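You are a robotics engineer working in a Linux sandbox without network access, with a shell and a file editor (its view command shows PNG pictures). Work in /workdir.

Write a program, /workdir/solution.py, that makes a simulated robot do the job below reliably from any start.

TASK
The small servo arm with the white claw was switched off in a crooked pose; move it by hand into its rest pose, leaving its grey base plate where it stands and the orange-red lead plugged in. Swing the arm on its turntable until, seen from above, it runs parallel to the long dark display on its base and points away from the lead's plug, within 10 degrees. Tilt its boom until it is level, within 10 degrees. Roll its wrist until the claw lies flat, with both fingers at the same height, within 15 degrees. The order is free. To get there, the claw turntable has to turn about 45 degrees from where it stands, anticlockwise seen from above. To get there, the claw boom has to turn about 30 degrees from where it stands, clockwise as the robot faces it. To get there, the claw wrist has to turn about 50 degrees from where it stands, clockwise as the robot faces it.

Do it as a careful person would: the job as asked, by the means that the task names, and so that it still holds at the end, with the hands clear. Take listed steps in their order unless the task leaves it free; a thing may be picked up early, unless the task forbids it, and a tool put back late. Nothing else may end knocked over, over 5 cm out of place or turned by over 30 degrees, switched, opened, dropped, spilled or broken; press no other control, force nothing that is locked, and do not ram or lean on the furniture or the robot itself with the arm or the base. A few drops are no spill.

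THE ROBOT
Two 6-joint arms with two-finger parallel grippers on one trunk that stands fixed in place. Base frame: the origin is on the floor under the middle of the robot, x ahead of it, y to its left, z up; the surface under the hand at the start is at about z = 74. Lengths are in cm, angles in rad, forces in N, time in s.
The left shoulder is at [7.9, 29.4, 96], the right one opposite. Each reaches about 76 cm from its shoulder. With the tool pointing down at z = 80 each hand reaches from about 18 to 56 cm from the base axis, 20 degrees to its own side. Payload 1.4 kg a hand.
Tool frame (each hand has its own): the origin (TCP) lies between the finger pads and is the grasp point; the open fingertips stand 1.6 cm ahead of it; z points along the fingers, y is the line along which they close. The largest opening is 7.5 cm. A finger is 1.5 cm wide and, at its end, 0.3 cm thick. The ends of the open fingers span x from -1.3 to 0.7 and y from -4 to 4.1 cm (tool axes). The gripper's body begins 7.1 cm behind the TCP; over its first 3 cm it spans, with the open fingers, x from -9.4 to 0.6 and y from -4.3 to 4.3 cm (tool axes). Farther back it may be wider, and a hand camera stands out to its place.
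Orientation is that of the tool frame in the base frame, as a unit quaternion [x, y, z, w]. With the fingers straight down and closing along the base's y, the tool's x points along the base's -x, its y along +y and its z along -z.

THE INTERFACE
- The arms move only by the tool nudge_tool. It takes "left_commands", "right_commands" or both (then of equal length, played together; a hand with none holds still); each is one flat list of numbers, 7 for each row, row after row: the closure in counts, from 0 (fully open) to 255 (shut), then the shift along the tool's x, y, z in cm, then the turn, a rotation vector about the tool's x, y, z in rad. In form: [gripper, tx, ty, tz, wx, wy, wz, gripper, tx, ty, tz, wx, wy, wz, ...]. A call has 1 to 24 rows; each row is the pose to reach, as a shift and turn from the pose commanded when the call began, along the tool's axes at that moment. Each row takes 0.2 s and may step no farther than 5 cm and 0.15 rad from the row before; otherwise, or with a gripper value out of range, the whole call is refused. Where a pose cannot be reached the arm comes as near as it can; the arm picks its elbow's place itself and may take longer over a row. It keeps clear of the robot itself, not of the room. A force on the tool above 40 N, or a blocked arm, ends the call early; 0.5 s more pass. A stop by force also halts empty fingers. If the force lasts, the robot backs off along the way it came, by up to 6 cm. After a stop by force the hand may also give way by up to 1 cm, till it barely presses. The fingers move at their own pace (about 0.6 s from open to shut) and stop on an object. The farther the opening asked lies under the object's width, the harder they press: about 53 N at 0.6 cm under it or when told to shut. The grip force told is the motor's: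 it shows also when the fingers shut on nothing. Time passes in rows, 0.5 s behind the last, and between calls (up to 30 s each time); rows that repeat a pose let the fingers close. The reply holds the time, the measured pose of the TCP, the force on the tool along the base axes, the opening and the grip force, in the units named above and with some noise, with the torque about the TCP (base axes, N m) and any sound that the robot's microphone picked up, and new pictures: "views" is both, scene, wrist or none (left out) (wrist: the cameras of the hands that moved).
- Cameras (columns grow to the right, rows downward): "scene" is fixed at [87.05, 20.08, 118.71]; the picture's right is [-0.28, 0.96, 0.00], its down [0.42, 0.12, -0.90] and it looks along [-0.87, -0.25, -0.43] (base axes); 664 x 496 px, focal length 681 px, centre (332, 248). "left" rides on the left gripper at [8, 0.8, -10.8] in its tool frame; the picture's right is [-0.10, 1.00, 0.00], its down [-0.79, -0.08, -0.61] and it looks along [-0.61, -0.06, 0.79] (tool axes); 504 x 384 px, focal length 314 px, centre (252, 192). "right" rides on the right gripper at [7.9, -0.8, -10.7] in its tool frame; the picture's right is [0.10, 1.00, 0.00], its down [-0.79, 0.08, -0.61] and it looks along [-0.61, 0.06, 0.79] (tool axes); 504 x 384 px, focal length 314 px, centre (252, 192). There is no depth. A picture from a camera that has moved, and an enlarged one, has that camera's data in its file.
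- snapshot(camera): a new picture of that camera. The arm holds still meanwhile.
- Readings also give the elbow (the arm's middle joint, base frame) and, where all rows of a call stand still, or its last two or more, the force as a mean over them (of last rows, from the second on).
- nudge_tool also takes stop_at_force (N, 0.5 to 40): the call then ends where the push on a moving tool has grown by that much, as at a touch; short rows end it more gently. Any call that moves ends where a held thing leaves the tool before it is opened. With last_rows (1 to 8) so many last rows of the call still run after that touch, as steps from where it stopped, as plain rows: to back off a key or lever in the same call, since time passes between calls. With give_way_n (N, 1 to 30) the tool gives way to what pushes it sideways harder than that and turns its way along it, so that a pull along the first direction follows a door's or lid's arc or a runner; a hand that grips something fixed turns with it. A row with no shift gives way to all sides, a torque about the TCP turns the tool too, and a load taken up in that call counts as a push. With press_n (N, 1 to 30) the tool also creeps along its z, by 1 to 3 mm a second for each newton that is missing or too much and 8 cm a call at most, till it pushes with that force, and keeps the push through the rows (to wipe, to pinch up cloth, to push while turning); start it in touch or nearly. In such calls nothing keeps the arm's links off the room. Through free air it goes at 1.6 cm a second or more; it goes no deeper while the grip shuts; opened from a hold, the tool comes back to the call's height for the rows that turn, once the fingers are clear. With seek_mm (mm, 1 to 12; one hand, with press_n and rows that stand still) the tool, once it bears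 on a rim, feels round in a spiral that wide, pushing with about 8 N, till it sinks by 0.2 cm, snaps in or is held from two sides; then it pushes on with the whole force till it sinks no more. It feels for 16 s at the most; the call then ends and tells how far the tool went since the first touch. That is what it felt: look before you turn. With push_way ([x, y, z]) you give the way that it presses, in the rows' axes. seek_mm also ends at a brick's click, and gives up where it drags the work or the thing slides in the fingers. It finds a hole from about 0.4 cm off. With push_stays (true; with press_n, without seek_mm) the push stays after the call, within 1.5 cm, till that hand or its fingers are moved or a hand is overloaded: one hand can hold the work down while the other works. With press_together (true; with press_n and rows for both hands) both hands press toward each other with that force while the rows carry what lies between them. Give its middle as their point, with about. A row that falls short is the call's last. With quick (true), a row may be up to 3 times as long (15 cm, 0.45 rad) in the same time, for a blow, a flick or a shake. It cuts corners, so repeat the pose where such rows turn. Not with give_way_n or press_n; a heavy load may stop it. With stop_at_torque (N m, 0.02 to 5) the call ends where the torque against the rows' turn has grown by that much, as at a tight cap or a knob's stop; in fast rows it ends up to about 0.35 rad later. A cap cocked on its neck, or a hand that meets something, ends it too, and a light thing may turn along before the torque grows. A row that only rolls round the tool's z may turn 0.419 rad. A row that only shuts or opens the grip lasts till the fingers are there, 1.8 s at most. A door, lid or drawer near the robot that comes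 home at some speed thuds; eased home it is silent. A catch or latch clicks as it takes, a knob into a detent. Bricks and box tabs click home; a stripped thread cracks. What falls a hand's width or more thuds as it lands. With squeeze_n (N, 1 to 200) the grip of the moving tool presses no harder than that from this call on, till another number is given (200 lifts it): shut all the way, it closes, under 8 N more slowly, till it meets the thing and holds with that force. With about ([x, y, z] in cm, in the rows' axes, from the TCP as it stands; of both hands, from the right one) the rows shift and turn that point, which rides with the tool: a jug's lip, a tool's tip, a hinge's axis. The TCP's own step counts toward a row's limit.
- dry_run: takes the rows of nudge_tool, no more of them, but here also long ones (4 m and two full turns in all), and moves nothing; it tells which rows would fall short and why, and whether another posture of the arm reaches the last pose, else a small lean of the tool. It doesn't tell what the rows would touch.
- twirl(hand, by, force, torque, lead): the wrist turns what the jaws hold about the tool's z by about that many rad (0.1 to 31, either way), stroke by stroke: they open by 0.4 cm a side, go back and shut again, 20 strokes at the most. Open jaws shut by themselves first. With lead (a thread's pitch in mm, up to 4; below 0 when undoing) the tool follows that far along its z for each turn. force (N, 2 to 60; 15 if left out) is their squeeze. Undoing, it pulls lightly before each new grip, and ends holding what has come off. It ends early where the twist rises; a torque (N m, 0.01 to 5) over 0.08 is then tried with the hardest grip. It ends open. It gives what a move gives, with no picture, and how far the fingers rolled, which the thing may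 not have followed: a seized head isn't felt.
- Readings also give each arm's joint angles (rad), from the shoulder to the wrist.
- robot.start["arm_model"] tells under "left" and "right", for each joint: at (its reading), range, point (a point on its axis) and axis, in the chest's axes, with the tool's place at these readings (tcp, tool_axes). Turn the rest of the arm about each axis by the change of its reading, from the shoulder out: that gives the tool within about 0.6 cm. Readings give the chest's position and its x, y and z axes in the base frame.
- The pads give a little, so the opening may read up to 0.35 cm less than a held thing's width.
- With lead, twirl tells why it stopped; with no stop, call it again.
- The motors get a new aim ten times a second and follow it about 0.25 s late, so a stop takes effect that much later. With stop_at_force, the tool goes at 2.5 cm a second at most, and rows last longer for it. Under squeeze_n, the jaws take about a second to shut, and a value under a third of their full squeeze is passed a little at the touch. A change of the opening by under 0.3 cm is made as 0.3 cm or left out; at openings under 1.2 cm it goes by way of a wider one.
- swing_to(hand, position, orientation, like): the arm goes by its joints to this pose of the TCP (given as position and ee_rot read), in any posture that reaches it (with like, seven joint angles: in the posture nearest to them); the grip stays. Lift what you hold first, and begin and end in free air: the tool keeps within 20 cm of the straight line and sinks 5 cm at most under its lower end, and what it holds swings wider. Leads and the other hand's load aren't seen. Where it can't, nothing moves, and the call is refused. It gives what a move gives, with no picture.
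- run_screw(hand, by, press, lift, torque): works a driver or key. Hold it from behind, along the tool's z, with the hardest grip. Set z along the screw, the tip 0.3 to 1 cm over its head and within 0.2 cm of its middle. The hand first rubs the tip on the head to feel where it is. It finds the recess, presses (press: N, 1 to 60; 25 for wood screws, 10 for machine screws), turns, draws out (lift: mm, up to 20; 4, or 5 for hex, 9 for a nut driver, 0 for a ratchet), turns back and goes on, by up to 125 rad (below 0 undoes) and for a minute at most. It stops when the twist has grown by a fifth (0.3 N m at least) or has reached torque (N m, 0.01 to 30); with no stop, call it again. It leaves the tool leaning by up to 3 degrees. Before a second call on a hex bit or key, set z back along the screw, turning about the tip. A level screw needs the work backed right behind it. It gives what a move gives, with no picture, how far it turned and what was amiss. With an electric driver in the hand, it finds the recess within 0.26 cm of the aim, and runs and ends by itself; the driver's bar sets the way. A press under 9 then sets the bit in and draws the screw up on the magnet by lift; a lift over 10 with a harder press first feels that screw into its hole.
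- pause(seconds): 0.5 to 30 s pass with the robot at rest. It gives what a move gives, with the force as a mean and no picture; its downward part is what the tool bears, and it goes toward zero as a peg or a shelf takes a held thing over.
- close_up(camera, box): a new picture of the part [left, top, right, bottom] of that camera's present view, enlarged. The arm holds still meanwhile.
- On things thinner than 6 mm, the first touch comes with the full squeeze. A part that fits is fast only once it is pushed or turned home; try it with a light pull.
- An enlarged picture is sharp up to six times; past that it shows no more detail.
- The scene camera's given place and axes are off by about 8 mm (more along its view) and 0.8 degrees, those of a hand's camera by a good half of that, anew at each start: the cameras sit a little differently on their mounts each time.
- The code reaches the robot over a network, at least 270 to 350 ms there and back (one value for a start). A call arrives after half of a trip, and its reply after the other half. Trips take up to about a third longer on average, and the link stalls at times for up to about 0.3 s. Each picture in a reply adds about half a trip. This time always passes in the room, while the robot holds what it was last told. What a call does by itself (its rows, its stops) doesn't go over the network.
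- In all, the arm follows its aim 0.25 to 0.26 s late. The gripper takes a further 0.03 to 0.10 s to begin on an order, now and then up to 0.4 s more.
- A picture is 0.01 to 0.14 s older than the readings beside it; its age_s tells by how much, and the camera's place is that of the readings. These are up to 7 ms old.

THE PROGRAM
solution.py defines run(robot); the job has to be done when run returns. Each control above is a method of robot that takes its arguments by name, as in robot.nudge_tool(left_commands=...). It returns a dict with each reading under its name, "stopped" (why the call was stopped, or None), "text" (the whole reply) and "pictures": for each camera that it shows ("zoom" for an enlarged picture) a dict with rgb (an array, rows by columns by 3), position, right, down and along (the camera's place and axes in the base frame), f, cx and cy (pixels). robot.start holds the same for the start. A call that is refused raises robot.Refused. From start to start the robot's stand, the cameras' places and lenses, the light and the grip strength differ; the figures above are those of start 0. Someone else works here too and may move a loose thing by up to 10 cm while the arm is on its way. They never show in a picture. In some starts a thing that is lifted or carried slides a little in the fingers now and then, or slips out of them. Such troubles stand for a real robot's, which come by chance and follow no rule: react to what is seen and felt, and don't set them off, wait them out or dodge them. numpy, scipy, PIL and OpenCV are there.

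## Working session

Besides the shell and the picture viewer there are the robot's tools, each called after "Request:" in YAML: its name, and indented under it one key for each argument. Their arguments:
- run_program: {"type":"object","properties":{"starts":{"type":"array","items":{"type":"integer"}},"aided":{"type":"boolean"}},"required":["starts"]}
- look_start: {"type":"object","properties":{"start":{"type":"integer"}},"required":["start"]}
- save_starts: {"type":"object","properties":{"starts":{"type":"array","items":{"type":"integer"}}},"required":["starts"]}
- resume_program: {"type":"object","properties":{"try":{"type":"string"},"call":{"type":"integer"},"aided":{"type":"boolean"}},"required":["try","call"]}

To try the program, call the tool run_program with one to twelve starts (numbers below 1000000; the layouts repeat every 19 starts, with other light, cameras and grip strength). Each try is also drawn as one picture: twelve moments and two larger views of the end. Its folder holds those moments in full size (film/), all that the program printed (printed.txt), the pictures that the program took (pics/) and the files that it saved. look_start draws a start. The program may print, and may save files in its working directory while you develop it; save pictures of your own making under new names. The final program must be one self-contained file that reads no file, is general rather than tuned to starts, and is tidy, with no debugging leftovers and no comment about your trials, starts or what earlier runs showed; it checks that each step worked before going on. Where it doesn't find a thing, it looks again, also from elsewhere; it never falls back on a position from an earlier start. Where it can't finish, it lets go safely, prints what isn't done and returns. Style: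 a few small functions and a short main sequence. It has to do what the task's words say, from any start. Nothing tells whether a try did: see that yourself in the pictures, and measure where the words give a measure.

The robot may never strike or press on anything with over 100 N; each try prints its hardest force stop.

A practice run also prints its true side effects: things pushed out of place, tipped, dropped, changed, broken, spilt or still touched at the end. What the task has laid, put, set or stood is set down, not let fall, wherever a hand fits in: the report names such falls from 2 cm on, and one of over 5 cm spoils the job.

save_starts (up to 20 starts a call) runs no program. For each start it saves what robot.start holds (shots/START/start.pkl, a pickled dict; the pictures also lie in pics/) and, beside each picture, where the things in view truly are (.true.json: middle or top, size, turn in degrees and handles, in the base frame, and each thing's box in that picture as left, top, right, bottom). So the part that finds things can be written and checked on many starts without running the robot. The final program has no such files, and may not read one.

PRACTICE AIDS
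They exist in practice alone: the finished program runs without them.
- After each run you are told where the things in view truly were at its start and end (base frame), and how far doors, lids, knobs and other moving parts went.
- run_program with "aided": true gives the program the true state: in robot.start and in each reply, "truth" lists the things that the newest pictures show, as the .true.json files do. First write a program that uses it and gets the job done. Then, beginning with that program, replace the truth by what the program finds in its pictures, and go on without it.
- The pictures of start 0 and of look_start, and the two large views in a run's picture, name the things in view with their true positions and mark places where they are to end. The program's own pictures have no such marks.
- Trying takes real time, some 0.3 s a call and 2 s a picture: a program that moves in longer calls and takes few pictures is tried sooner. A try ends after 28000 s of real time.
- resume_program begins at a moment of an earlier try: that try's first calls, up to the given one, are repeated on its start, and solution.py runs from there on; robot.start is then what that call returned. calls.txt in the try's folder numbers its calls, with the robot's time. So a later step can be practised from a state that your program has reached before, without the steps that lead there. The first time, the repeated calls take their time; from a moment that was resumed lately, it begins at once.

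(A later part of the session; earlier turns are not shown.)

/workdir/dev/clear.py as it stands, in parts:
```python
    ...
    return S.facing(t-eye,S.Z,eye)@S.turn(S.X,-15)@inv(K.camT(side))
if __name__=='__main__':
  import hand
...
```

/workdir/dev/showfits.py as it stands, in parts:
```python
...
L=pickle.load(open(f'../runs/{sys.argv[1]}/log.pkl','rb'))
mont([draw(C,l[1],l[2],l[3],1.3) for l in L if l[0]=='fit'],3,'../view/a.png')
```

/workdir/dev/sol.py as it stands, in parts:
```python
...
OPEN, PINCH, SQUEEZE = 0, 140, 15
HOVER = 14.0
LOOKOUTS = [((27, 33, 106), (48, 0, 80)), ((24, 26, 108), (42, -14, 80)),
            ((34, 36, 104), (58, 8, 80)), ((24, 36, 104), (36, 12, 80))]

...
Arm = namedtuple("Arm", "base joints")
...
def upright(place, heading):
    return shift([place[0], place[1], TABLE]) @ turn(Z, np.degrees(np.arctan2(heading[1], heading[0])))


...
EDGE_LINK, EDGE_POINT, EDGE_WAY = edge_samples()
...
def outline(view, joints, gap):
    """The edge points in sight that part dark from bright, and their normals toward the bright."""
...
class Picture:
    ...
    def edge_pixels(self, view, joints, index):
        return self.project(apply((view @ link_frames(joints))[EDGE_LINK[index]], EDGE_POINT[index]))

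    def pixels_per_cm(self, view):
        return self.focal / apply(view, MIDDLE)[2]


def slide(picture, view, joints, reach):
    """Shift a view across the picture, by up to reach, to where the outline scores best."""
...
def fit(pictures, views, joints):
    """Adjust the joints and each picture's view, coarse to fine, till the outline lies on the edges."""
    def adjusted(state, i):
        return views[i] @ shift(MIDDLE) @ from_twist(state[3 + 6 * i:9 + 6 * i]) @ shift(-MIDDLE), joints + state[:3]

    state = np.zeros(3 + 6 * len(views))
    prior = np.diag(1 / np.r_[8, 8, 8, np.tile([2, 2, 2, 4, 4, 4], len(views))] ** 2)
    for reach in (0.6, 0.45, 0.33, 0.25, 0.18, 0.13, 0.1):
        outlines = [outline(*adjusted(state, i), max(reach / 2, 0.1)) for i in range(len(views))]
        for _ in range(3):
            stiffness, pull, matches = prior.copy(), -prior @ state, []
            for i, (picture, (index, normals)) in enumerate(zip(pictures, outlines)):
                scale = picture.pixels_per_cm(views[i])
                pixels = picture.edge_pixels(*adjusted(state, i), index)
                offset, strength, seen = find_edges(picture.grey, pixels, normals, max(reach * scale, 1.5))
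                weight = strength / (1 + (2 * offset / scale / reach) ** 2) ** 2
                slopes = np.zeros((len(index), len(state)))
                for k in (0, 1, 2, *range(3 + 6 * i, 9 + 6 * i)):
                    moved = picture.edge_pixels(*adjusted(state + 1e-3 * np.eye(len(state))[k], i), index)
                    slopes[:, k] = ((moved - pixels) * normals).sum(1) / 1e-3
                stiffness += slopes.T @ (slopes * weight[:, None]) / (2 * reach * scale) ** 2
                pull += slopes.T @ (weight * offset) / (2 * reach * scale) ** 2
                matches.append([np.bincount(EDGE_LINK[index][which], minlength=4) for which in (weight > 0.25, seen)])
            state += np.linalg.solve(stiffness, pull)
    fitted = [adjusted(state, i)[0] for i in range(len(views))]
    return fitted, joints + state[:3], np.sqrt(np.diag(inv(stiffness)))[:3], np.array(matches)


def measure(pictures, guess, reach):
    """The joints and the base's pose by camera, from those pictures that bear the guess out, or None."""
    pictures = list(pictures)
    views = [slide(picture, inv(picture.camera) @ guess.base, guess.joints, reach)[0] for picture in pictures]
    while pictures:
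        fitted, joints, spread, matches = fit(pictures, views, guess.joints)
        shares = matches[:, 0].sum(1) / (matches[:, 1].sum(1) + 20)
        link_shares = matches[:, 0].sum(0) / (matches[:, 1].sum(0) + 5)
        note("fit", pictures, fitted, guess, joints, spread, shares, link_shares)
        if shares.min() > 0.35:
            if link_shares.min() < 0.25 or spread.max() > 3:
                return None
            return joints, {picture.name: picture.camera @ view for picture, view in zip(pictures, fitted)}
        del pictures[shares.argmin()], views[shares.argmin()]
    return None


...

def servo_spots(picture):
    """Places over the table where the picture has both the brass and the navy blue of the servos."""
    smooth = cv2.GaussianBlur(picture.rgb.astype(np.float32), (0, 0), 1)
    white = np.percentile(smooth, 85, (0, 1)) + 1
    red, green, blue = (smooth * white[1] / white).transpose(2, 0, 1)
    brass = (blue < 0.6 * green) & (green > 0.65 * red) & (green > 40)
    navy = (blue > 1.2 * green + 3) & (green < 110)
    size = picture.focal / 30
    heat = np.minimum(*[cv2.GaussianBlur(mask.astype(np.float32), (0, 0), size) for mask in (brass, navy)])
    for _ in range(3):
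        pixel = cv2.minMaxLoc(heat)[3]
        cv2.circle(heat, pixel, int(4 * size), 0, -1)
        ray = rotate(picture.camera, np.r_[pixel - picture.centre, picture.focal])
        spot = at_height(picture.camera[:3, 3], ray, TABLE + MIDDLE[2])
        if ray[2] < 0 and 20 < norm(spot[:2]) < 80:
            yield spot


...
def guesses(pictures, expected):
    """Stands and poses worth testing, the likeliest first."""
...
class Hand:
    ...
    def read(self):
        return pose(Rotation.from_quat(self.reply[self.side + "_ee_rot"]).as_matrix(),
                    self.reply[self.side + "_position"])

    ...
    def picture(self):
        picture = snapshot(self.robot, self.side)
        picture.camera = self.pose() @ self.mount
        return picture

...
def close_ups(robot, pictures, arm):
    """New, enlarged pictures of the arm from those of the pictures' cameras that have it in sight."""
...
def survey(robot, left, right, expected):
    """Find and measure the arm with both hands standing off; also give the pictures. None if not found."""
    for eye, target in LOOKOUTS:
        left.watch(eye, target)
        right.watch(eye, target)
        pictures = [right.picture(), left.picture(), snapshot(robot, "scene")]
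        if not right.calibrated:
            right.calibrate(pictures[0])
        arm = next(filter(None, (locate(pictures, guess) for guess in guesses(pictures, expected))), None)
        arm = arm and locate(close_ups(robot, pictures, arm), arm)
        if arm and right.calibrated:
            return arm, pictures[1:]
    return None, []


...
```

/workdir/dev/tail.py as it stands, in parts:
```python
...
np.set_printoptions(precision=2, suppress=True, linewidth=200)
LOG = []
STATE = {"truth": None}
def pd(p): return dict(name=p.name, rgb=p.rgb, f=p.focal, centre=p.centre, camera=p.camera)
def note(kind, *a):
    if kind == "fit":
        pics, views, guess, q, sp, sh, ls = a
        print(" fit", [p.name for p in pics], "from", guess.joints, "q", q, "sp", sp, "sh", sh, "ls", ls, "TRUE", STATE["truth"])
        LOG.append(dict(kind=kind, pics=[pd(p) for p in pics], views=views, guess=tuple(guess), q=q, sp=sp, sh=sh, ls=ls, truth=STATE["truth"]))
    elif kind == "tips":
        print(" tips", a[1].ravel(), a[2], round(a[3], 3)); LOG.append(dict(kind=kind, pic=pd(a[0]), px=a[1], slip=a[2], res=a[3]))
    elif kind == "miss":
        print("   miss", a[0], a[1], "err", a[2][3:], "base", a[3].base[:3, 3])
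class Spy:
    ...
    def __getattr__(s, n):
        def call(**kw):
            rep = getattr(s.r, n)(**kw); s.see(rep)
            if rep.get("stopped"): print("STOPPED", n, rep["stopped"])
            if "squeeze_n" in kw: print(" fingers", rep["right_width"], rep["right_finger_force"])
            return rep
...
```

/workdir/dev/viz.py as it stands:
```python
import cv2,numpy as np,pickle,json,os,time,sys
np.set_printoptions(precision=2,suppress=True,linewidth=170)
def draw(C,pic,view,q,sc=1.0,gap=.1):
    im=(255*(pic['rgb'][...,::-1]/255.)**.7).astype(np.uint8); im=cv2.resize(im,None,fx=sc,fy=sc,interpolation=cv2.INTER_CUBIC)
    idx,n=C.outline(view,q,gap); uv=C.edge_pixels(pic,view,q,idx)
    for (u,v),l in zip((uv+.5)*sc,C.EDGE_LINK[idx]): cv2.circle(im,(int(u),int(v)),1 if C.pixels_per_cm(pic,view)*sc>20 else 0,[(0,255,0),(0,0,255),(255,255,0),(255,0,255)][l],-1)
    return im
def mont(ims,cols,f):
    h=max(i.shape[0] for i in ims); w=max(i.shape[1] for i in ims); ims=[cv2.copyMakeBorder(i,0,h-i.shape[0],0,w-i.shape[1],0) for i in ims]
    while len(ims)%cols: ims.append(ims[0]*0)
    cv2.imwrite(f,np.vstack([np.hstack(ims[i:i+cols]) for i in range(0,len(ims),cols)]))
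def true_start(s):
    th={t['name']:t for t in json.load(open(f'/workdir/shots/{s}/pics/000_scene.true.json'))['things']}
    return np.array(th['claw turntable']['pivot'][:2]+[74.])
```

```bash
cd /workdir/dev; cat > sf.py <<'EOF'
# show fits of a run: sf.py run [indices]
import sys,pickle,cv2,numpy as np
import sol as S
from viz import mont
def pic(d):
    p=S.Picture.__new__(S.Picture); p.name,p.rgb,p.focal,p.centre,p.camera=d['name'],d['rgb'],d['f'],d['centre'],d['camera']
    p.grey=p.rgb[...,:2].mean(2).astype(np.float32); return p
def draw(p,view,q,w=500):
    sc=min(w/p.rgb.shape[1],.8*w/p.rgb.shape[0])
    im=cv2.resize((255*(p.rgb[...,::-1]/255.)**.7).astype(np.uint8),None,fx=sc,fy=sc,interpolation=cv2.INTER_AREA)
    idx,n=S.outline(view,q,.1); uv=p.edge_pixels(view,q,idx)
    for (u,v),l in zip((uv+.5)*sc,S.EDGE_LINK[idx]): cv2.circle(im,(int(u),int(v)),1 if p.pixels_per_cm(view)*sc>14 else 0,[(0,255,0),(0,0,255),(255,255,0),(255,0,255)][l],-1)
    return im
def load(run): return pickle.load(open(f'/workdir/runs/{run}/log.pkl','rb'))
if __name__=='__main__':
    F=[l for l in load(sys.argv[1]) if l['kind']=='fit']
    sel=[int(a) for a in sys.argv[2:]] or range(len(F))
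    ims=[draw(pic(p),v,F[i]['q']) for i in sel for p,v in zip(F[i]['pics'],F[i]['views'])]
    print([p['rgb'].shape for i in sel for p in F[i]['pics']])
    mont(ims,3,'../view/a.png')
EOF
head -c 1500 ../runs/009_start8/printed.txt; python sf.py 009_start8 0 2 -3 -1
```

```text
 tips [181.23 144.5  354.14 158.5 ] [-0.8   0.18  0.08] 0.024
 fit ['right', 'left', 'scene'] from [-45.  30.  50.] q [-48.23  28.97  47.48] sp [1.01 0.67 2.65] sh [0.39 0.39 0.34] ls [0.35 0.64 0.4  0.19] TRUE [-45.0, 29.9, 50.0, 17.5, [50.0, 5.0, 76.5]]
 fit ['right', 'left'] from [-45.  30.  50.] q [-48.24  29.67  48.16] sp [1.15 0.86 3.21] sh [0.37 0.4 ] ls [0.36 0.55 0.41 0.35] TRUE [-45.0, 29.9, 50.0, 17.5, [50.0, 5.0, 76.5]]
 fit ['right', 'left', 'scene'] from [-45.  30.  50.] q [-47.1   30.66  50.24] sp [0.94 0.68 3.12] sh [0.35 0.47 0.39] ls [0.45 0.54 0.49 0.18] TRUE [-45.0, 29.9, 50.0, 17.5, [50.0, 5.0, 76.5]]
 fit ['left', 'scene'] from [-45.  30.  50.] q [-48.46  30.18  50.31] sp [1.1  0.75 3.69] sh [0.42 0.39] ls [0.4  0.62 0.5  0.13] TRUE [-45.0, 29.9, 50.0, 17.5, [50.0, 5.0, 76.5]]
 fit ['right', 'left', 'scene'] from [-45.  30.  50.] q [-44.22  29.98  49.95] sp [0.96 0.73 2.42] sh [0.23 0.53 0.23] ls [0.4  0.55 0.38 0.17] TRUE [-45.0, 29.9, 50.0, 17.5, [50.0, 5.0, 76.5]]
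 fit ['left', 'scene'] from [-45.  30.  50.] q [-43.99  29.91  51.4 ] sp [1.08 0.78 2.68] sh [0.52 0.23] ls [0.46 0.57 0.42 0.17] TRUE [-45.0, 29.9, 50.0, 17.5, [50.0, 5.0, 76.5]]
 fit ['left'] from [-45.  30.  50.] q [-42.94  29.12  50.08] sp [1.28 0.9  3.62] sh [0.49] ls [0.48 0.56 0.59 0.22] TRUE [-45.0, 29.9, 50.0, 17.5, [50.0, 5.0, 76.5]]
 fit ['right', 'left', 'scene'] from [-45.  30.  50.] q [-46.55  29.65  50.84] sp [0.96 0.64 3.27] sh [0.34 0.47 0.39] ls [0.43 0.59 0.53 0.12] TRUE [[(384, 504, 3), (384, 504, 3), (496, 664, 3), (384, 504, 3), (384, 504, 3), (496, 664, 3), (384, 504, 3), (384, 504, 3), (496, 664, 3), (384, 504, 3), (384, 504, 3), (496, 664, 3)]
```

View /workdir/view/a.png

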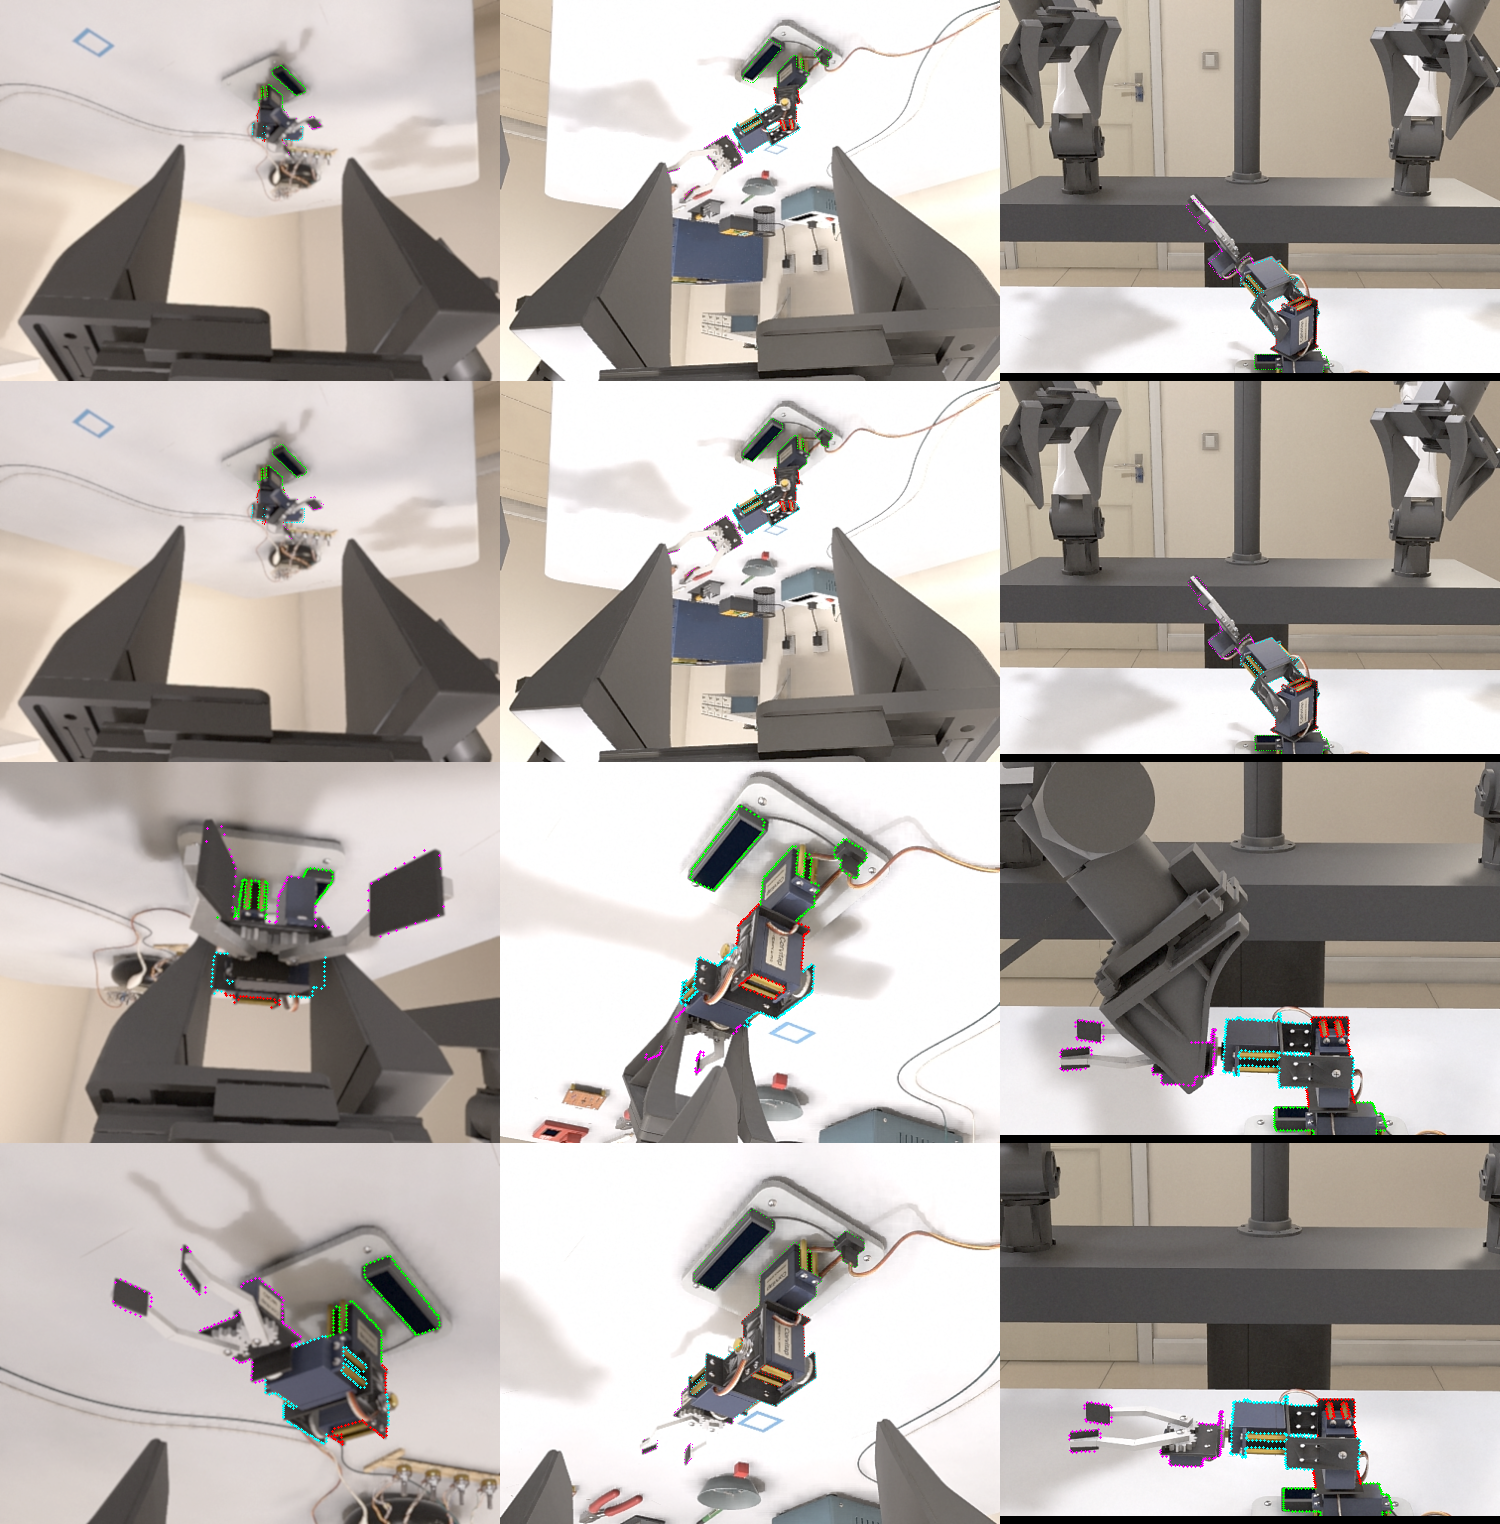

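View /workdir/runs/009_start8/film.png

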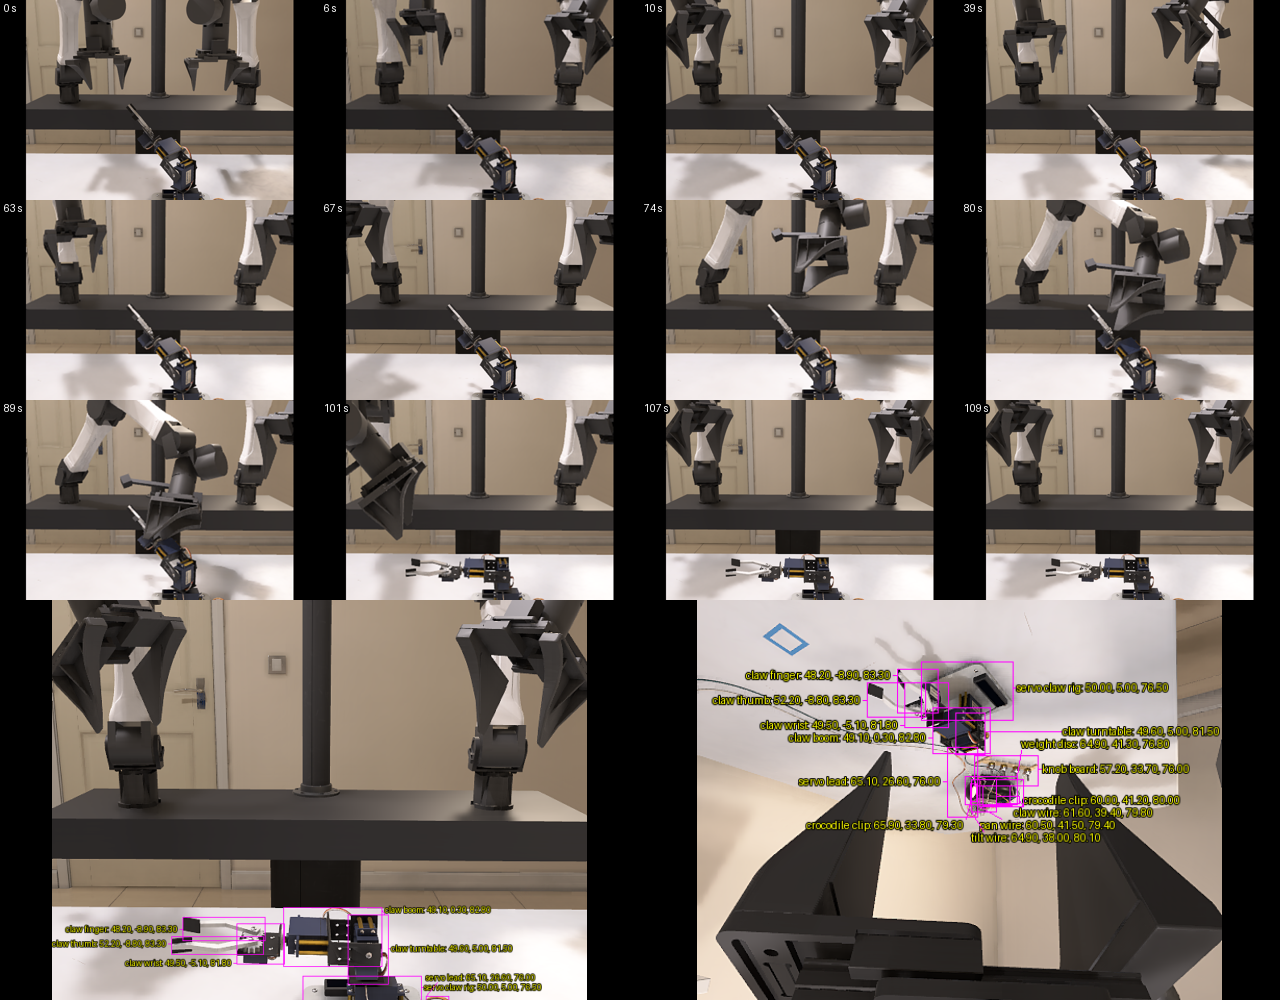

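```bash
cd /workdir/dev; python - <<'EOF'
s=open('sol.py').read()
a=s.index('def measure('); b=s.index('def servo_spots')
s=s[:a]+'''def measure(pictures, guess, reach, least=GOOD_MATCH):
    """The joints and the base's pose by camera, or None if the pictures don't bear the guess out.

    A picture counts if enough of the outline lies on its edges; each link must do so in one picture.
    """
    pictures = list(pictures)
    views = [slide(picture, inv(picture.camera) @ guess.base, guess.joints, reach)[0] for picture in pictures]
    while pictures:
        fitted, joints, spread, matched, seen = fit(pictures, views, guess.joints)
        by_picture, by_link = matched.sum(1) / (seen.sum(1) + 20), (matched / (seen + 10)).max(0)
        note("fit", pictures, fitted, guess, joints, spread, by_picture, by_link)
        if by_picture.min() > least:
            bases = {picture.name: picture.camera @ view for picture, view in zip(pictures, fitted)}
            return (joints, bases) if by_link.min() > 0.7 * least and spread.max() < 1 / least else None
        del pictures[by_picture.argmin()], views[by_picture.argmin()]
    return None


def locate(pictures, guess, least):
    """The arm as the pictures show it near a guess, or None. The scene camera counts most."""
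    found = measure(pictures, guess, 7, least)
    if not found:
        return None
    joints, bases = found
    mean = np.average(list(bases.values()), 0, [8 if name == "scene" else 1 for name in bases])
    return Arm(upright(mean[:3, 3], mean[:3, 0]), joints)


'''+s[b:]
s=s.replace('''    return fitted, joints + state[:3], np.sqrt(np.diag(inv(stiffness)))[:3], np.array(matches)''','''    return fitted, joints + state[:3], np.sqrt(np.diag(inv(stiffness)))[:3], *np.swapaxes(matches, 0, 1)''')
s=s.replace('HOVER = 14.0\n','HOVER = 14.0\nROUGH_MATCH, GOOD_MATCH = 0.22, 0.35\n')
s=s.replace('''        arm = next(filter(None, (locate(pictures, guess) for guess in guesses(pictures, expected))), None)
        arm = arm and locate(close_ups(robot, pictures, arm), arm)
        if arm and right.calibrated:
            return arm, pictures[1:]
''','''        for guess in guesses(pictures, expected) if right.calibrated else ():
            rough = locate(pictures, guess, ROUGH_MATCH)
            arm = rough and locate(close_ups(robot, pictures, rough), rough, GOOD_MATCH)
            if arm:
                return arm, pictures[1:]
''')
open('sol.py','w').write(s)
t=open('tail.py').read()
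t=t.replace('LOG = []\n','LOG = []\nimport builtins\nNOTES = open("notes.txt", "w")\ndef say(*a): builtins.print(*a, file=NOTES, flush=True)\n').replace('print(" fit"','say(" fit"').replace('print(" tips"','say(" tips"').replace('print("   miss"','say("   miss"').replace('print(" fingers"','say(" fingers"')
open('tail.py','w').write(t)
EOF
cat sol.py tail.py > ../solution.py; python -c "import sol"
```

```text
(no output)
```

Request:
run_program:
  starts: [9,14,40,1002,0,5]
  aided: true

```text
start 9: the program ran to its end; ended at 78 s after 58 calls; force stops 0; side effects: none; picture: runs/010_start9/film.png
truly, at the start (base frame, cm): claw turntable middle [44.7, 5.2, 81.5], turned to -45.0 degrees (shut -75.0, open 75.0); claw boom middle [41.5, 2.8, 84.9], turned to 29.9 degrees (shut -25.0, open 50.0); claw wrist middle [38.8, -1.9, 86.6], turned to 50.0 degrees (shut -75.0, open 75.0); claw thumb middle [37.9, -3.7, 91.0], turned to 17.5 degrees (shut 0.0, open 35.0); claw finger middle [35.0, -3.0, 88.3], turned to 17.5 degrees (shut 0.0, open 35.0); servo lead rig plug middle [47.1, 10.2, 76.2], turned -90.0 degrees; servo claw rig middle [45.0, 5.0, 76.5], turned -90.0 degrees; tilt knob middle [51.4, 31.9, 76.9], turned to -50.0 degrees (shut -150.0, open 150.0); roll knob middle [49.4, 34.4, 76.9], turned to -0.0 degrees (shut -150.0, open 150.0); pan knob middle [47.4, 36.9, 76.9], turned to 0.0 degrees (shut -150.0, open 150.0); knob board middle [52.2, 33.7, 76.0], turned -52.0 degrees; servo lead middle [60.1, 26.6, 76.0]; crocodile clip middle [55.0, 41.2, 80.0], turned -142.0 degrees; claw wire middle [56.6, 39.4, 79.8]; roll wire middle [55.3, 41.6, 79.3]; pan wire middle [55.5, 41.5, 79.4]
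truly, at the end (base frame, cm): claw turntable middle [44.6, 5.0, 81.5], turned to -0.3 degrees (shut -75.0, open 75.0); claw boom middle [44.0, 0.3, 82.6], turned to -0.2 degrees (shut -25.0, open 50.0); claw wrist middle [44.3, -5.0, 81.5], turned to -1.4 degrees (shut -75.0, open 75.0); claw finger middle [43.0, -8.9, 82.8], turned to 17.5 degrees (shut 0.0, open 35.0); claw thumb middle [46.9, -8.9, 82.7], turned to 17.5 degrees (shut 0.0, open 35.0); servo lead rig plug middle [47.1, 10.2, 76.2], turned -90.0 degrees; knob board middle [52.2, 33.7, 76.0], turned -52.0 degrees; servo claw rig middle [45.0, 5.0, 76.5], turned -90.0 degrees; crocodile clip middle [55.0, 41.2, 80.0], turned -142.0 degrees; claw wire middle [56.6, 39.4, 79.8]; pan wire middle [55.5, 41.5, 79.4]; crocodile clip middle [60.9, 33.8, 79.3], turned -142.0 degrees; servo lead middle [60.1, 26.6, 76.0]; tilt wire middle [59.9, 38.0, 80.1]; weight disc middle [59.9, 41.3, 76.8], turned -102.0 degrees; test cube middle [65.0, -28.5, 74.8], turned -78.0 degrees
truly, parts that move: claw turntable turns from -75 (shut) to 75 (open) degrees: -45 at the start, -45.1 to -0.3 on the way, -0.3 at the end; claw boom turns from -25 (shut) to 50 (open) degrees: 29.9 at the start, -0.2 to 29.9 on the way, -0.2 at the end; claw wrist turns from -75 (shut) to 75 (open) degrees: 50 at the start, -2.4 to 50 on the way, -1.4 at the end; claw thumb turns from 0 (shut) to 35 (open) degrees: 17.5 at the start, 17.5 to 17.5 on the way, 17.5 at the end; claw finger turns from 0 (shut) to 35 (open) degrees: 17.5 at the start, 17.5 to 17.5 on the way, 17.5 at the end; tilt knob turns from -150 (shut) to 150 (open) degrees: -50 at the start, -50 to -50 on the way, -50 at the end; roll knob turns from -150 (shut)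 to 150 (open) degrees: -0 at the start, -0 to -0 on the way, -0 at the end; pan knob turns from -150 (shut) to 150 (open) degrees: 0 at the start, 0 to 0 on the way, 0 at the end
Done: the turntable is 0.1 degrees from rest.
Done: the boom is 0.0 degrees from rest.
Done: the wrist is 1.4 degrees from rest.
cpu 6

start 14: the program ran to its end; ended at 77 s after 52 calls; force stops 0; side effects: none; picture: runs/010_start14/film.png
truly, at the start (base frame, cm): claw turntable middle [49.7, 0.2, 81.5], turned to -45.0 degrees (shut -75.0, open 75.0); claw boom middle [46.5, -2.2, 84.9], turned to 29.9 degrees (shut -25.0, open 50.0); claw wrist middle [43.8, -6.9, 86.6], turned to 50.0 degrees (shut -75.0, open 75.0); claw thumb middle [42.9, -8.7, 91.0], turned to 17.5 degrees (shut 0.0, open 35.0); claw finger middle [40.0, -8.0, 88.3], turned to 17.5 degrees (shut 0.0, open 35.0); servo claw rig middle [50.0, 0.0, 76.5], turned -90.0 degrees; test cube middle [70.0, -33.5, 74.8], turned -78.0 degrees; knob board middle [57.2, 28.7, 76.0], turned -52.0 degrees
truly, at the end (base frame, cm): claw turntable middle [49.6, 0.0, 81.5], turned to -2.0 degrees (shut -75.0, open 75.0); claw boom middle [48.9, -4.6, 82.6], turned to 0.4 degrees (shut -25.0, open 50.0); claw wrist middle [49.0, -10.0, 81.6], turned to -1.2 degrees (shut -75.0, open 75.0); claw finger middle [47.5, -13.8, 83.0], turned to 17.5 degrees (shut 0.0, open 35.0); claw thumb middle [51.5, -13.9, 82.9], turned to 17.5 degrees (shut 0.0, open 35.0); claw knob middle [58.3, 24.4, 76.9], turned to 0.0 degrees (shut -150.0, open 150.0); knob board middle [57.2, 28.7, 76.0], turned -52.0 degrees; servo lead rig plug middle [52.1, 5.2, 76.2], turned -90.0 degrees; crocodile clip middle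 [60.0, 36.2, 80.0], turned -142.0 degrees; claw wire middle [61.6, 34.4, 79.8]; pan wire middle [60.5, 36.5, 79.4]; servo claw rig middle [50.0, 0.0, 76.5], turned -90.0 degrees; tilt wire middle [64.9, 33.0, 80.1]; crocodile clip middle [65.9, 28.8, 79.3], turned -142.0 degrees; servo lead middle [65.1, 21.6, 76.0]; weight disc middle [64.9, 36.3, 76.8], turned -102.0 degrees
truly, parts that move: claw turntable turns from -75 (shut) to 75 (open) degrees: -45 at the start, -46.1 to -2 on the way, -2 at the end; claw boom turns from -25 (shut) to 50 (open) degrees: 29.9 at the start, 0.4 to 29.9 on the way, 0.4 at the end; claw wrist turns from -75 (shut) to 75 (open) degrees: 50 at the start, -1.2 to 50 on the way, -1.2 at the end; claw thumb turns from 0 (shut) to 35 (open) degrees: 17.5 at the start, 17.5 to 17.5 on the way, 17.5 at the end; claw finger turns from 0 (shut) to 35 (open) degrees: 17.5 at the start, 17.5 to 17.5 on the way, 17.5 at the end; claw knob turns from -150 (shut) to 150 (open) degrees: 0 at the start, 0 to 0 on the way, 0 at the end; pan knob turns from -150 (shut) to 150 (open) degrees: 0 at the start, 0 to 0 on the way, 0 at the end; roll knob turns from -150 (shut) to 150 (open) degrees: -0 at the start, -0 to -0 on the way, -0 at the end
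Done: the turntable is 1.3 degrees from rest.
Done: the boom is 0.3 degrees from rest.
Done: the wrist is 1.2 degrees from rest.
cpu 6

start 40: the program ran to its end; ended at 86 s after 75 calls; force stops 0; side effects: none; picture: runs/010_start40/film.png
truly, at the start (base frame, cm): claw turntable middle [49.7, 5.3, 81.5], turned to -45.0 degrees (shut -75.0, open 75.0); claw boom middle [46.5, 2.8, 84.9], turned to 29.9 degrees (shut -25.0, open 50.0); claw wrist middle [43.8, -1.9, 86.6], turned to 50.0 degrees (shut -75.0, open 75.0); claw finger middle [40.0, -2.9, 88.3], turned to 17.5 degrees (shut 0.0, open 35.0); claw thumb middle [42.9, -3.7, 91.0], turned to 17.5 degrees (shut 0.0, open 35.0); servo claw rig middle [50.0, 5.0, 76.5], turned -90.0 degrees; pan knob middle [52.4, 36.9, 76.9], turned to 0.0 degrees (shut -150.0, open 150.0); servo lead rig plug middle [52.1, 10.2, 76.2], turned -90.0 degrees; roll knob middle [54.4, 34.4, 76.9], turned to -0.0 degrees (shut -150.0, open 150.0); crocodile clip middle [60.0, 41.2, 80.0], turned -142.0 degrees; roll wire middle [60.3, 41.6, 79.3]; pan wire middle [60.5, 41.5, 79.4]; knob board middle [57.2, 33.7, 76.0], turned -52.0 degrees; claw wire middle [61.6, 39.4, 79.8]; claw knob middle [58.3, 29.4, 76.9], turned to 0.0 degrees (shut -150.0, open 150.0); tilt wire middle [64.9, 38.0, 80.1]
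truly, at the end (base frame, cm): claw turntable middle [49.7, 5.3, 81.5], turned to -45.0 degrees (shut -75.0, open 75.0); claw boom middle [46.5, 2.8, 84.9], turned to 29.9 degrees (shut -25.0, open 50.0); claw wrist middle [43.8, -1.9, 86.6], turned to 50.0 degrees (shut -75.0, open 75.0); claw thumb middle [42.9, -3.7, 91.0], turned to 17.5 degrees (shut 0.0, open 35.0); claw finger middle [40.0, -2.9, 88.3], turned to 17.5 degrees (shut 0.0, open 35.0); servo lead rig plug middle [52.1, 10.2, 76.2], turned -90.0 degrees; servo claw rig middle [50.0, 5.0, 76.5], turned -90.0 degrees; claw knob middle [58.3, 29.4, 76.9], turned to 0.0 degrees (shut -150.0, open 150.0); knob board middle [57.2, 33.7, 76.0], turned -52.0 degrees; crocodile clip middle [60.0, 41.2, 80.0], turned -142.0 degrees; claw wire middle [61.6, 39.4, 79.8]; pan wire middle [60.5, 41.5, 79.4]; crocodile clip middle [65.8, 33.8, 79.3], turned -142.0 degrees; servo lead middle [65.1, 26.6, 76.0]; tilt wire middle [64.9, 38.0, 80.1]; weight disc middle [64.8, 41.3, 76.8], turned -102.0 degrees
truly, parts that move: claw turntable turns from -75 (shut) to 75 (open) degrees: -45 at the start, -45 to -45 on the way, -45 at the end; claw boom turns from -25 (shut) to 50 (open) degrees: 29.9 at the start, 29.9 to 29.9 on the way, 29.9 at the end; claw wrist turns from -75 (shut) to 75 (open) degrees: 50 at the start, 50 to 50 on the way, 50 at the end; claw finger turns from 0 (shut) to 35 (open) degrees: 17.5 at the start, 17.5 to 17.5 on the way, 17.5 at the end; claw thumb turns from 0 (shut) to 35 (open) degrees: 17.5 at the start, 17.5 to 17.5 on the way, 17.5 at the end; pan knob turns from -150 (shut) to 150 (open) degrees: 0 at the start, 0 to 0 on the way, 0 at the end; roll knob turns from -150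 (shut) to 150 (open) degrees: -0 at the start, -0 to -0 on the way, -0 at the end; claw knob turns from -150 (shut) to 150 (open) degrees: 0 at the start, 0 to 0 on the way, 0 at the end
Not done: the turntable is 45.3 degrees from rest.
Not done: the boom is 30.4 degrees from rest.
Not done: the wrist is 51.0 degrees from rest.
cpu 7

start 1002: the program ran to its end; ended at 51 s after 35 calls; force stops 0; side effects: none; picture: runs/010_start1002/film.png
truly, at the start (base frame, cm): claw turntable middle [49.7, 0.2, 81.5], turned to -45.0 degrees (shut -75.0, open 75.0); claw boom middle [46.5, -2.2, 84.9], turned to 29.9 degrees (shut -25.0, open 50.0); claw wrist middle [43.8, -6.9, 86.6], turned to 50.0 degrees (shut -75.0, open 75.0); claw thumb middle [42.9, -8.7, 91.0], turned to 17.5 degrees (shut 0.0, open 35.0); claw finger middle [40.0, -8.0, 88.3], turned to 17.5 degrees (shut 0.0, open 35.0); servo claw rig middle [50.0, 0.0, 76.5], turned -90.0 degrees; servo lead rig plug middle [52.1, 5.2, 76.2], turned -90.0 degrees; test cube middle [70.0, -33.5, 74.8], turned -78.0 degrees; knob board middle [57.2, 28.7, 76.0], turned -52.0 degrees
truly, at the end (base frame, cm): claw turntable middle [49.6, 0.0, 81.5], turned to -0.3 degrees (shut -75.0, open 75.0); claw boom middle [49.0, -4.7, 82.6], turned to -0.1 degrees (shut -25.0, open 50.0); claw wrist middle [49.3, -10.0, 81.5], turned to -0.6 degrees (shut -75.0, open 75.0); claw finger middle [48.0, -13.9, 82.8], turned to 17.5 degrees (shut 0.0, open 35.0); claw thumb middle [51.9, -13.9, 82.8], turned to 17.5 degrees (shut 0.0, open 35.0); claw knob middle [58.3, 24.4, 76.9], turned to 0.0 degrees (shut -150.0, open 150.0); knob board middle [57.2, 28.7, 76.0], turned -52.0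 degrees; servo lead rig plug middle [52.1, 5.2, 76.2], turned -90.0 degrees; crocodile clip middle [60.0, 36.2, 80.0], turned -142.0 degrees; claw wire middle [61.6, 34.4, 79.8]; pan wire middle [60.5, 36.5, 79.4]; servo claw rig middle [50.0, 0.0, 76.5], turned -90.0 degrees; tilt wire middle [64.9, 33.0, 80.1]; crocodile clip middle [65.9, 28.8, 79.3], turned -142.0 degrees; servo lead middle [65.1, 21.6, 76.0]; weight disc middle [64.9, 36.3, 76.8], turned -102.0 degrees
truly, parts that move: claw turntable turns from -75 (shut) to 75 (open) degrees: -45 at the start, -45.7 to -0.3 on the way, -0.3 at the end; claw boom turns from -25 (shut) to 50 (open) degrees: 29.9 at the start, -0.1 to 29.9 on the way, -0.1 at the end; claw wrist turns from -75 (shut) to 75 (open) degrees: 50 at the start, -0.6 to 50 on the way, -0.6 at the end; claw thumb turns from 0 (shut) to 35 (open) degrees: 17.5 at the start, 17.5 to 17.5 on the way, 17.5 at the end; claw finger turns from 0 (shut) to 35 (open) degrees: 17.5 at the start, 17.5 to 17.5 on the way, 17.5 at the end; claw knob turns from -150 (shut) to 150 (open) degrees: 0 at the start, 0 to 0 on the way, 0 at the end; pan knob turns from -150 (shut) to 150 (open) degrees: 0 at the start, 0 to 0 on the way, 0 at the end; roll knob turns from -150 (shut) to 150 (open) degrees: -0 at the start, -0 to -0 on the way, -0 at the end
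Done: the turntable is 0.4 degrees from rest.
Done: the boom is 0.1 degrees from rest.
Done: the wrist is 0.5 degrees from rest.
cpu 5

start 0: the program ran to its end; ended at 115 s after 87 calls; force stops 0; side effects: none; picture: runs/010_start0/film.png
truly, at the start (base frame, cm): claw turntable middle [44.7, 5.2, 81.5], turned to -45.0 degrees (shut -75.0, open 75.0); claw boom middle [41.5, 2.8, 84.9], turned to 29.9 degrees (shut -25.0, open 50.0); claw wrist middle [38.8, -1.9, 86.6], turned to 50.0 degrees (shut -75.0, open 75.0); claw thumb middle [37.9, -3.7, 91.0], turned to 17.5 degrees (shut 0.0, open 35.0); claw finger middle [35.0, -3.0, 88.3], turned to 17.5 degrees (shut 0.0, open 35.0); servo lead rig plug middle [47.1, 10.2, 76.2], turned -90.0 degrees; servo claw rig middle [45.0, 5.0, 76.5], turned -90.0 degrees; roll knob middle [49.4, 34.4, 76.9], turned to -0.0 degrees (shut -150.0, open 150.0); claw knob middle [53.3, 29.4, 76.9], turned to 0.0 degrees (shut -150.0, open 150.0); pan knob middle [47.4, 36.9, 76.9], turned to 0.0 degrees (shut -150.0, open 150.0); knob board middle [52.2, 33.7, 76.0], turned -52.0 degrees; servo lead middle [60.1, 26.6, 76.0]; crocodile clip middle [55.0, 41.2, 80.0], turned -142.0 degrees; claw wire middle [56.6, 39.4, 79.8]; crocodile clip middle [60.9, 33.8, 79.3], turned -142.0 degrees; roll wire middle [55.3, 41.6, 79.3]
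truly, at the end (base frame, cm): claw turntable middle [44.6, 5.0, 81.5], turned to -3.2 degrees (shut -75.0, open 75.0); claw boom middle [43.8, 0.4, 82.1], turned to -5.9 degrees (shut -25.0, open 50.0); claw wrist middle [43.7, -4.8, 80.5], turned to -5.4 degrees (shut -75.0, open 75.0); claw finger middle [42.3, -8.7, 81.6], turned to 17.5 degrees (shut 0.0, open 35.0); claw thumb middle [46.2, -8.9, 81.2], turned to 17.5 degrees (shut 0.0, open 35.0); servo lead rig plug middle [47.1, 10.2, 76.2], turned -90.0 degrees; knob board middle [52.2, 33.7, 76.0], turned -52.0 degrees; servo claw rig middle [45.0, 5.0, 76.5], turned -90.0 degrees; crocodile clip middle [55.0, 41.2, 80.0], turned -142.0 degrees; claw wire middle [56.6, 39.4, 79.8]; crocodile clip middle [60.9, 33.8, 79.3], turned -142.0 degrees; servo lead middle [60.1, 26.6, 76.0]; tilt wire middle [59.9, 38.0, 80.1]; weight disc middle [59.9, 41.3, 76.8], turned -102.0 degrees; test cube middle [65.0, -28.5, 74.8], turned -78.0 degrees; breadboard middle [63.4, 42.1, 80.6], turned -142.0 degrees
truly, parts that move: claw turntable turns from -75 (shut) to 75 (open) degrees: -45 at the start, -45.4 to -3.2 on the way, -3.2 at the end; claw boom turns from -25 (shut) to 50 (open) degrees: 29.9 at the start, -5.9 to 29.9 on the way, -5.9 at the end; claw wrist turns from -75 (shut) to 75 (open) degrees: 50 at the start, -5.4 to 50 on the way, -5.4 at the end; claw thumb turns from 0 (shut) to 35 (open) degrees: 17.5 at the start, 17.5 to 17.5 on the way, 17.5 at the end; claw finger turns from 0 (shut) to 35 (open) degrees: 17.5 at the start, 17.5 to 17.5 on the way, 17.5 at the end; roll knob turns from -150 (shut) to 150 (open) degrees: -0 at the start, -0 to -0 on the way, -0 at the end; claw knob turns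 from -150 (shut) to 150 (open) degrees: 0 at the start, 0 to 0 on the way, 0 at the end; pan knob turns from -150 (shut) to 150 (open) degrees: 0 at the start, 0 to 0 on the way, 0 at the end
Done: the turntable is 2.8 degrees from rest.
Done: the boom is 5.9 degrees from rest.
Done: the wrist is 5.2 degrees from rest.
cpu 8

start 5: the program ran to its end; ended at 87 s after 75 calls; force stops 0; side effects: none; picture: runs/010_start5/film.png
truly, at the start (base frame, cm): claw turntable middle [49.7, 5.3, 81.5], turned to -45.0 degrees (shut -75.0, open 75.0); claw boom middle [46.5, 2.8, 84.9], turned to 29.9 degrees (shut -25.0, open 50.0); claw wrist middle [43.8, -1.9, 86.6], turned to 50.0 degrees (shut -75.0, open 75.0); claw finger middle [40.0, -2.9, 88.3], turned to 17.5 degrees (shut 0.0, open 35.0); claw thumb middle [42.9, -3.7, 91.0], turned to 17.5 degrees (shut 0.0, open 35.0); servo lead rig plug middle [52.1, 10.2, 76.2], turned -90.0 degrees; servo claw rig middle [50.0, 5.0, 76.5], turned -90.0 degrees; pan knob middle [52.4, 36.9, 76.9], turned to 0.0 degrees (shut -150.0, open 150.0); claw knob middle [58.3, 29.4, 76.9], turned to 0.0 degrees (shut -150.0, open 150.0); knob board middle [57.2, 33.7, 76.0], turned -52.0 degrees; servo lead middle [65.1, 26.6, 76.0]; crocodile clip middle [65.8, 33.8, 79.3], turned -142.0 degrees; pan wire middle [60.5, 41.5, 79.4]; weight disc middle [64.8, 41.3, 76.8], turned -102.0 degrees
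truly, at the end (base frame, cm): claw turntable middle [49.7, 5.3, 81.5], turned to -45.0 degrees (shut -75.0, open 75.0); claw boom middle [46.5, 2.8, 84.9], turned to 29.9 degrees (shut -25.0, open 50.0); claw wrist middle [43.8, -1.9, 86.6], turned to 50.0 degrees (shut -75.0, open 75.0); claw thumb middle [42.9, -3.7, 91.0], turned to 17.5 degrees (shut 0.0, open 35.0); claw finger middle [40.0, -2.9, 88.3], turned to 17.5 degrees (shut 0.0, open 35.0); servo lead rig plug middle [52.1, 10.2, 76.2], turned -90.0 degrees; servo claw rig middle [50.0, 5.0, 76.5], turned -90.0 degrees; knob board middle [57.2, 33.7, 76.0], turned -52.0 degrees; crocodile clip middle [60.0, 41.2, 80.0], turned -142.0 degrees; claw wire middle [61.6, 39.4, 79.8]; pan wire middle [60.5, 41.5, 79.4]; crocodile clip middle [65.8, 33.8, 79.3], turned -142.0 degrees; servo lead middle [65.1, 26.6, 76.0]; tilt wire middle [64.9, 38.0, 80.1]; weight disc middle [64.8, 41.3, 76.8], turned -102.0 degrees
truly, parts that move: claw turntable turns from -75 (shut) to 75 (open) degrees: -45 at the start, -45 to -45 on the way, -45 at the end; claw boom turns from -25 (shut) to 50 (open) degrees: 29.9 at the start, 29.9 to 29.9 on the way, 29.9 at the end; claw wrist turns from -75 (shut) to 75 (open) degrees: 50 at the start, 50 to 50 on the way, 50 at the end; claw finger turns from 0 (shut) to 35 (open) degrees: 17.5 at the start, 17.5 to 17.5 on the way, 17.5 at the end; claw thumb turns from 0 (shut) to 35 (open) degrees: 17.5 at the start, 17.5 to 17.5 on the way, 17.5 at the end; pan knob turns from -150 (shut) to 150 (open) degrees: 0 at the start, 0 to 0 on the way, 0 at the end; claw knob turns from -150 (shut) to 150 (open) degrees: 0 at the start, 0 to 0 on the way, 0 at the end; roll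 knob turns from -150 (shut) to 150 (open) degrees: -0 at the start, -0 to -0 on the way, -0 at the end
Not done: the turntable is 45.5 degrees from rest.
Not done: the boom is 30.5 degrees from rest.
Not done: the wrist is 50.9 degrees from rest.
cpu 7
```

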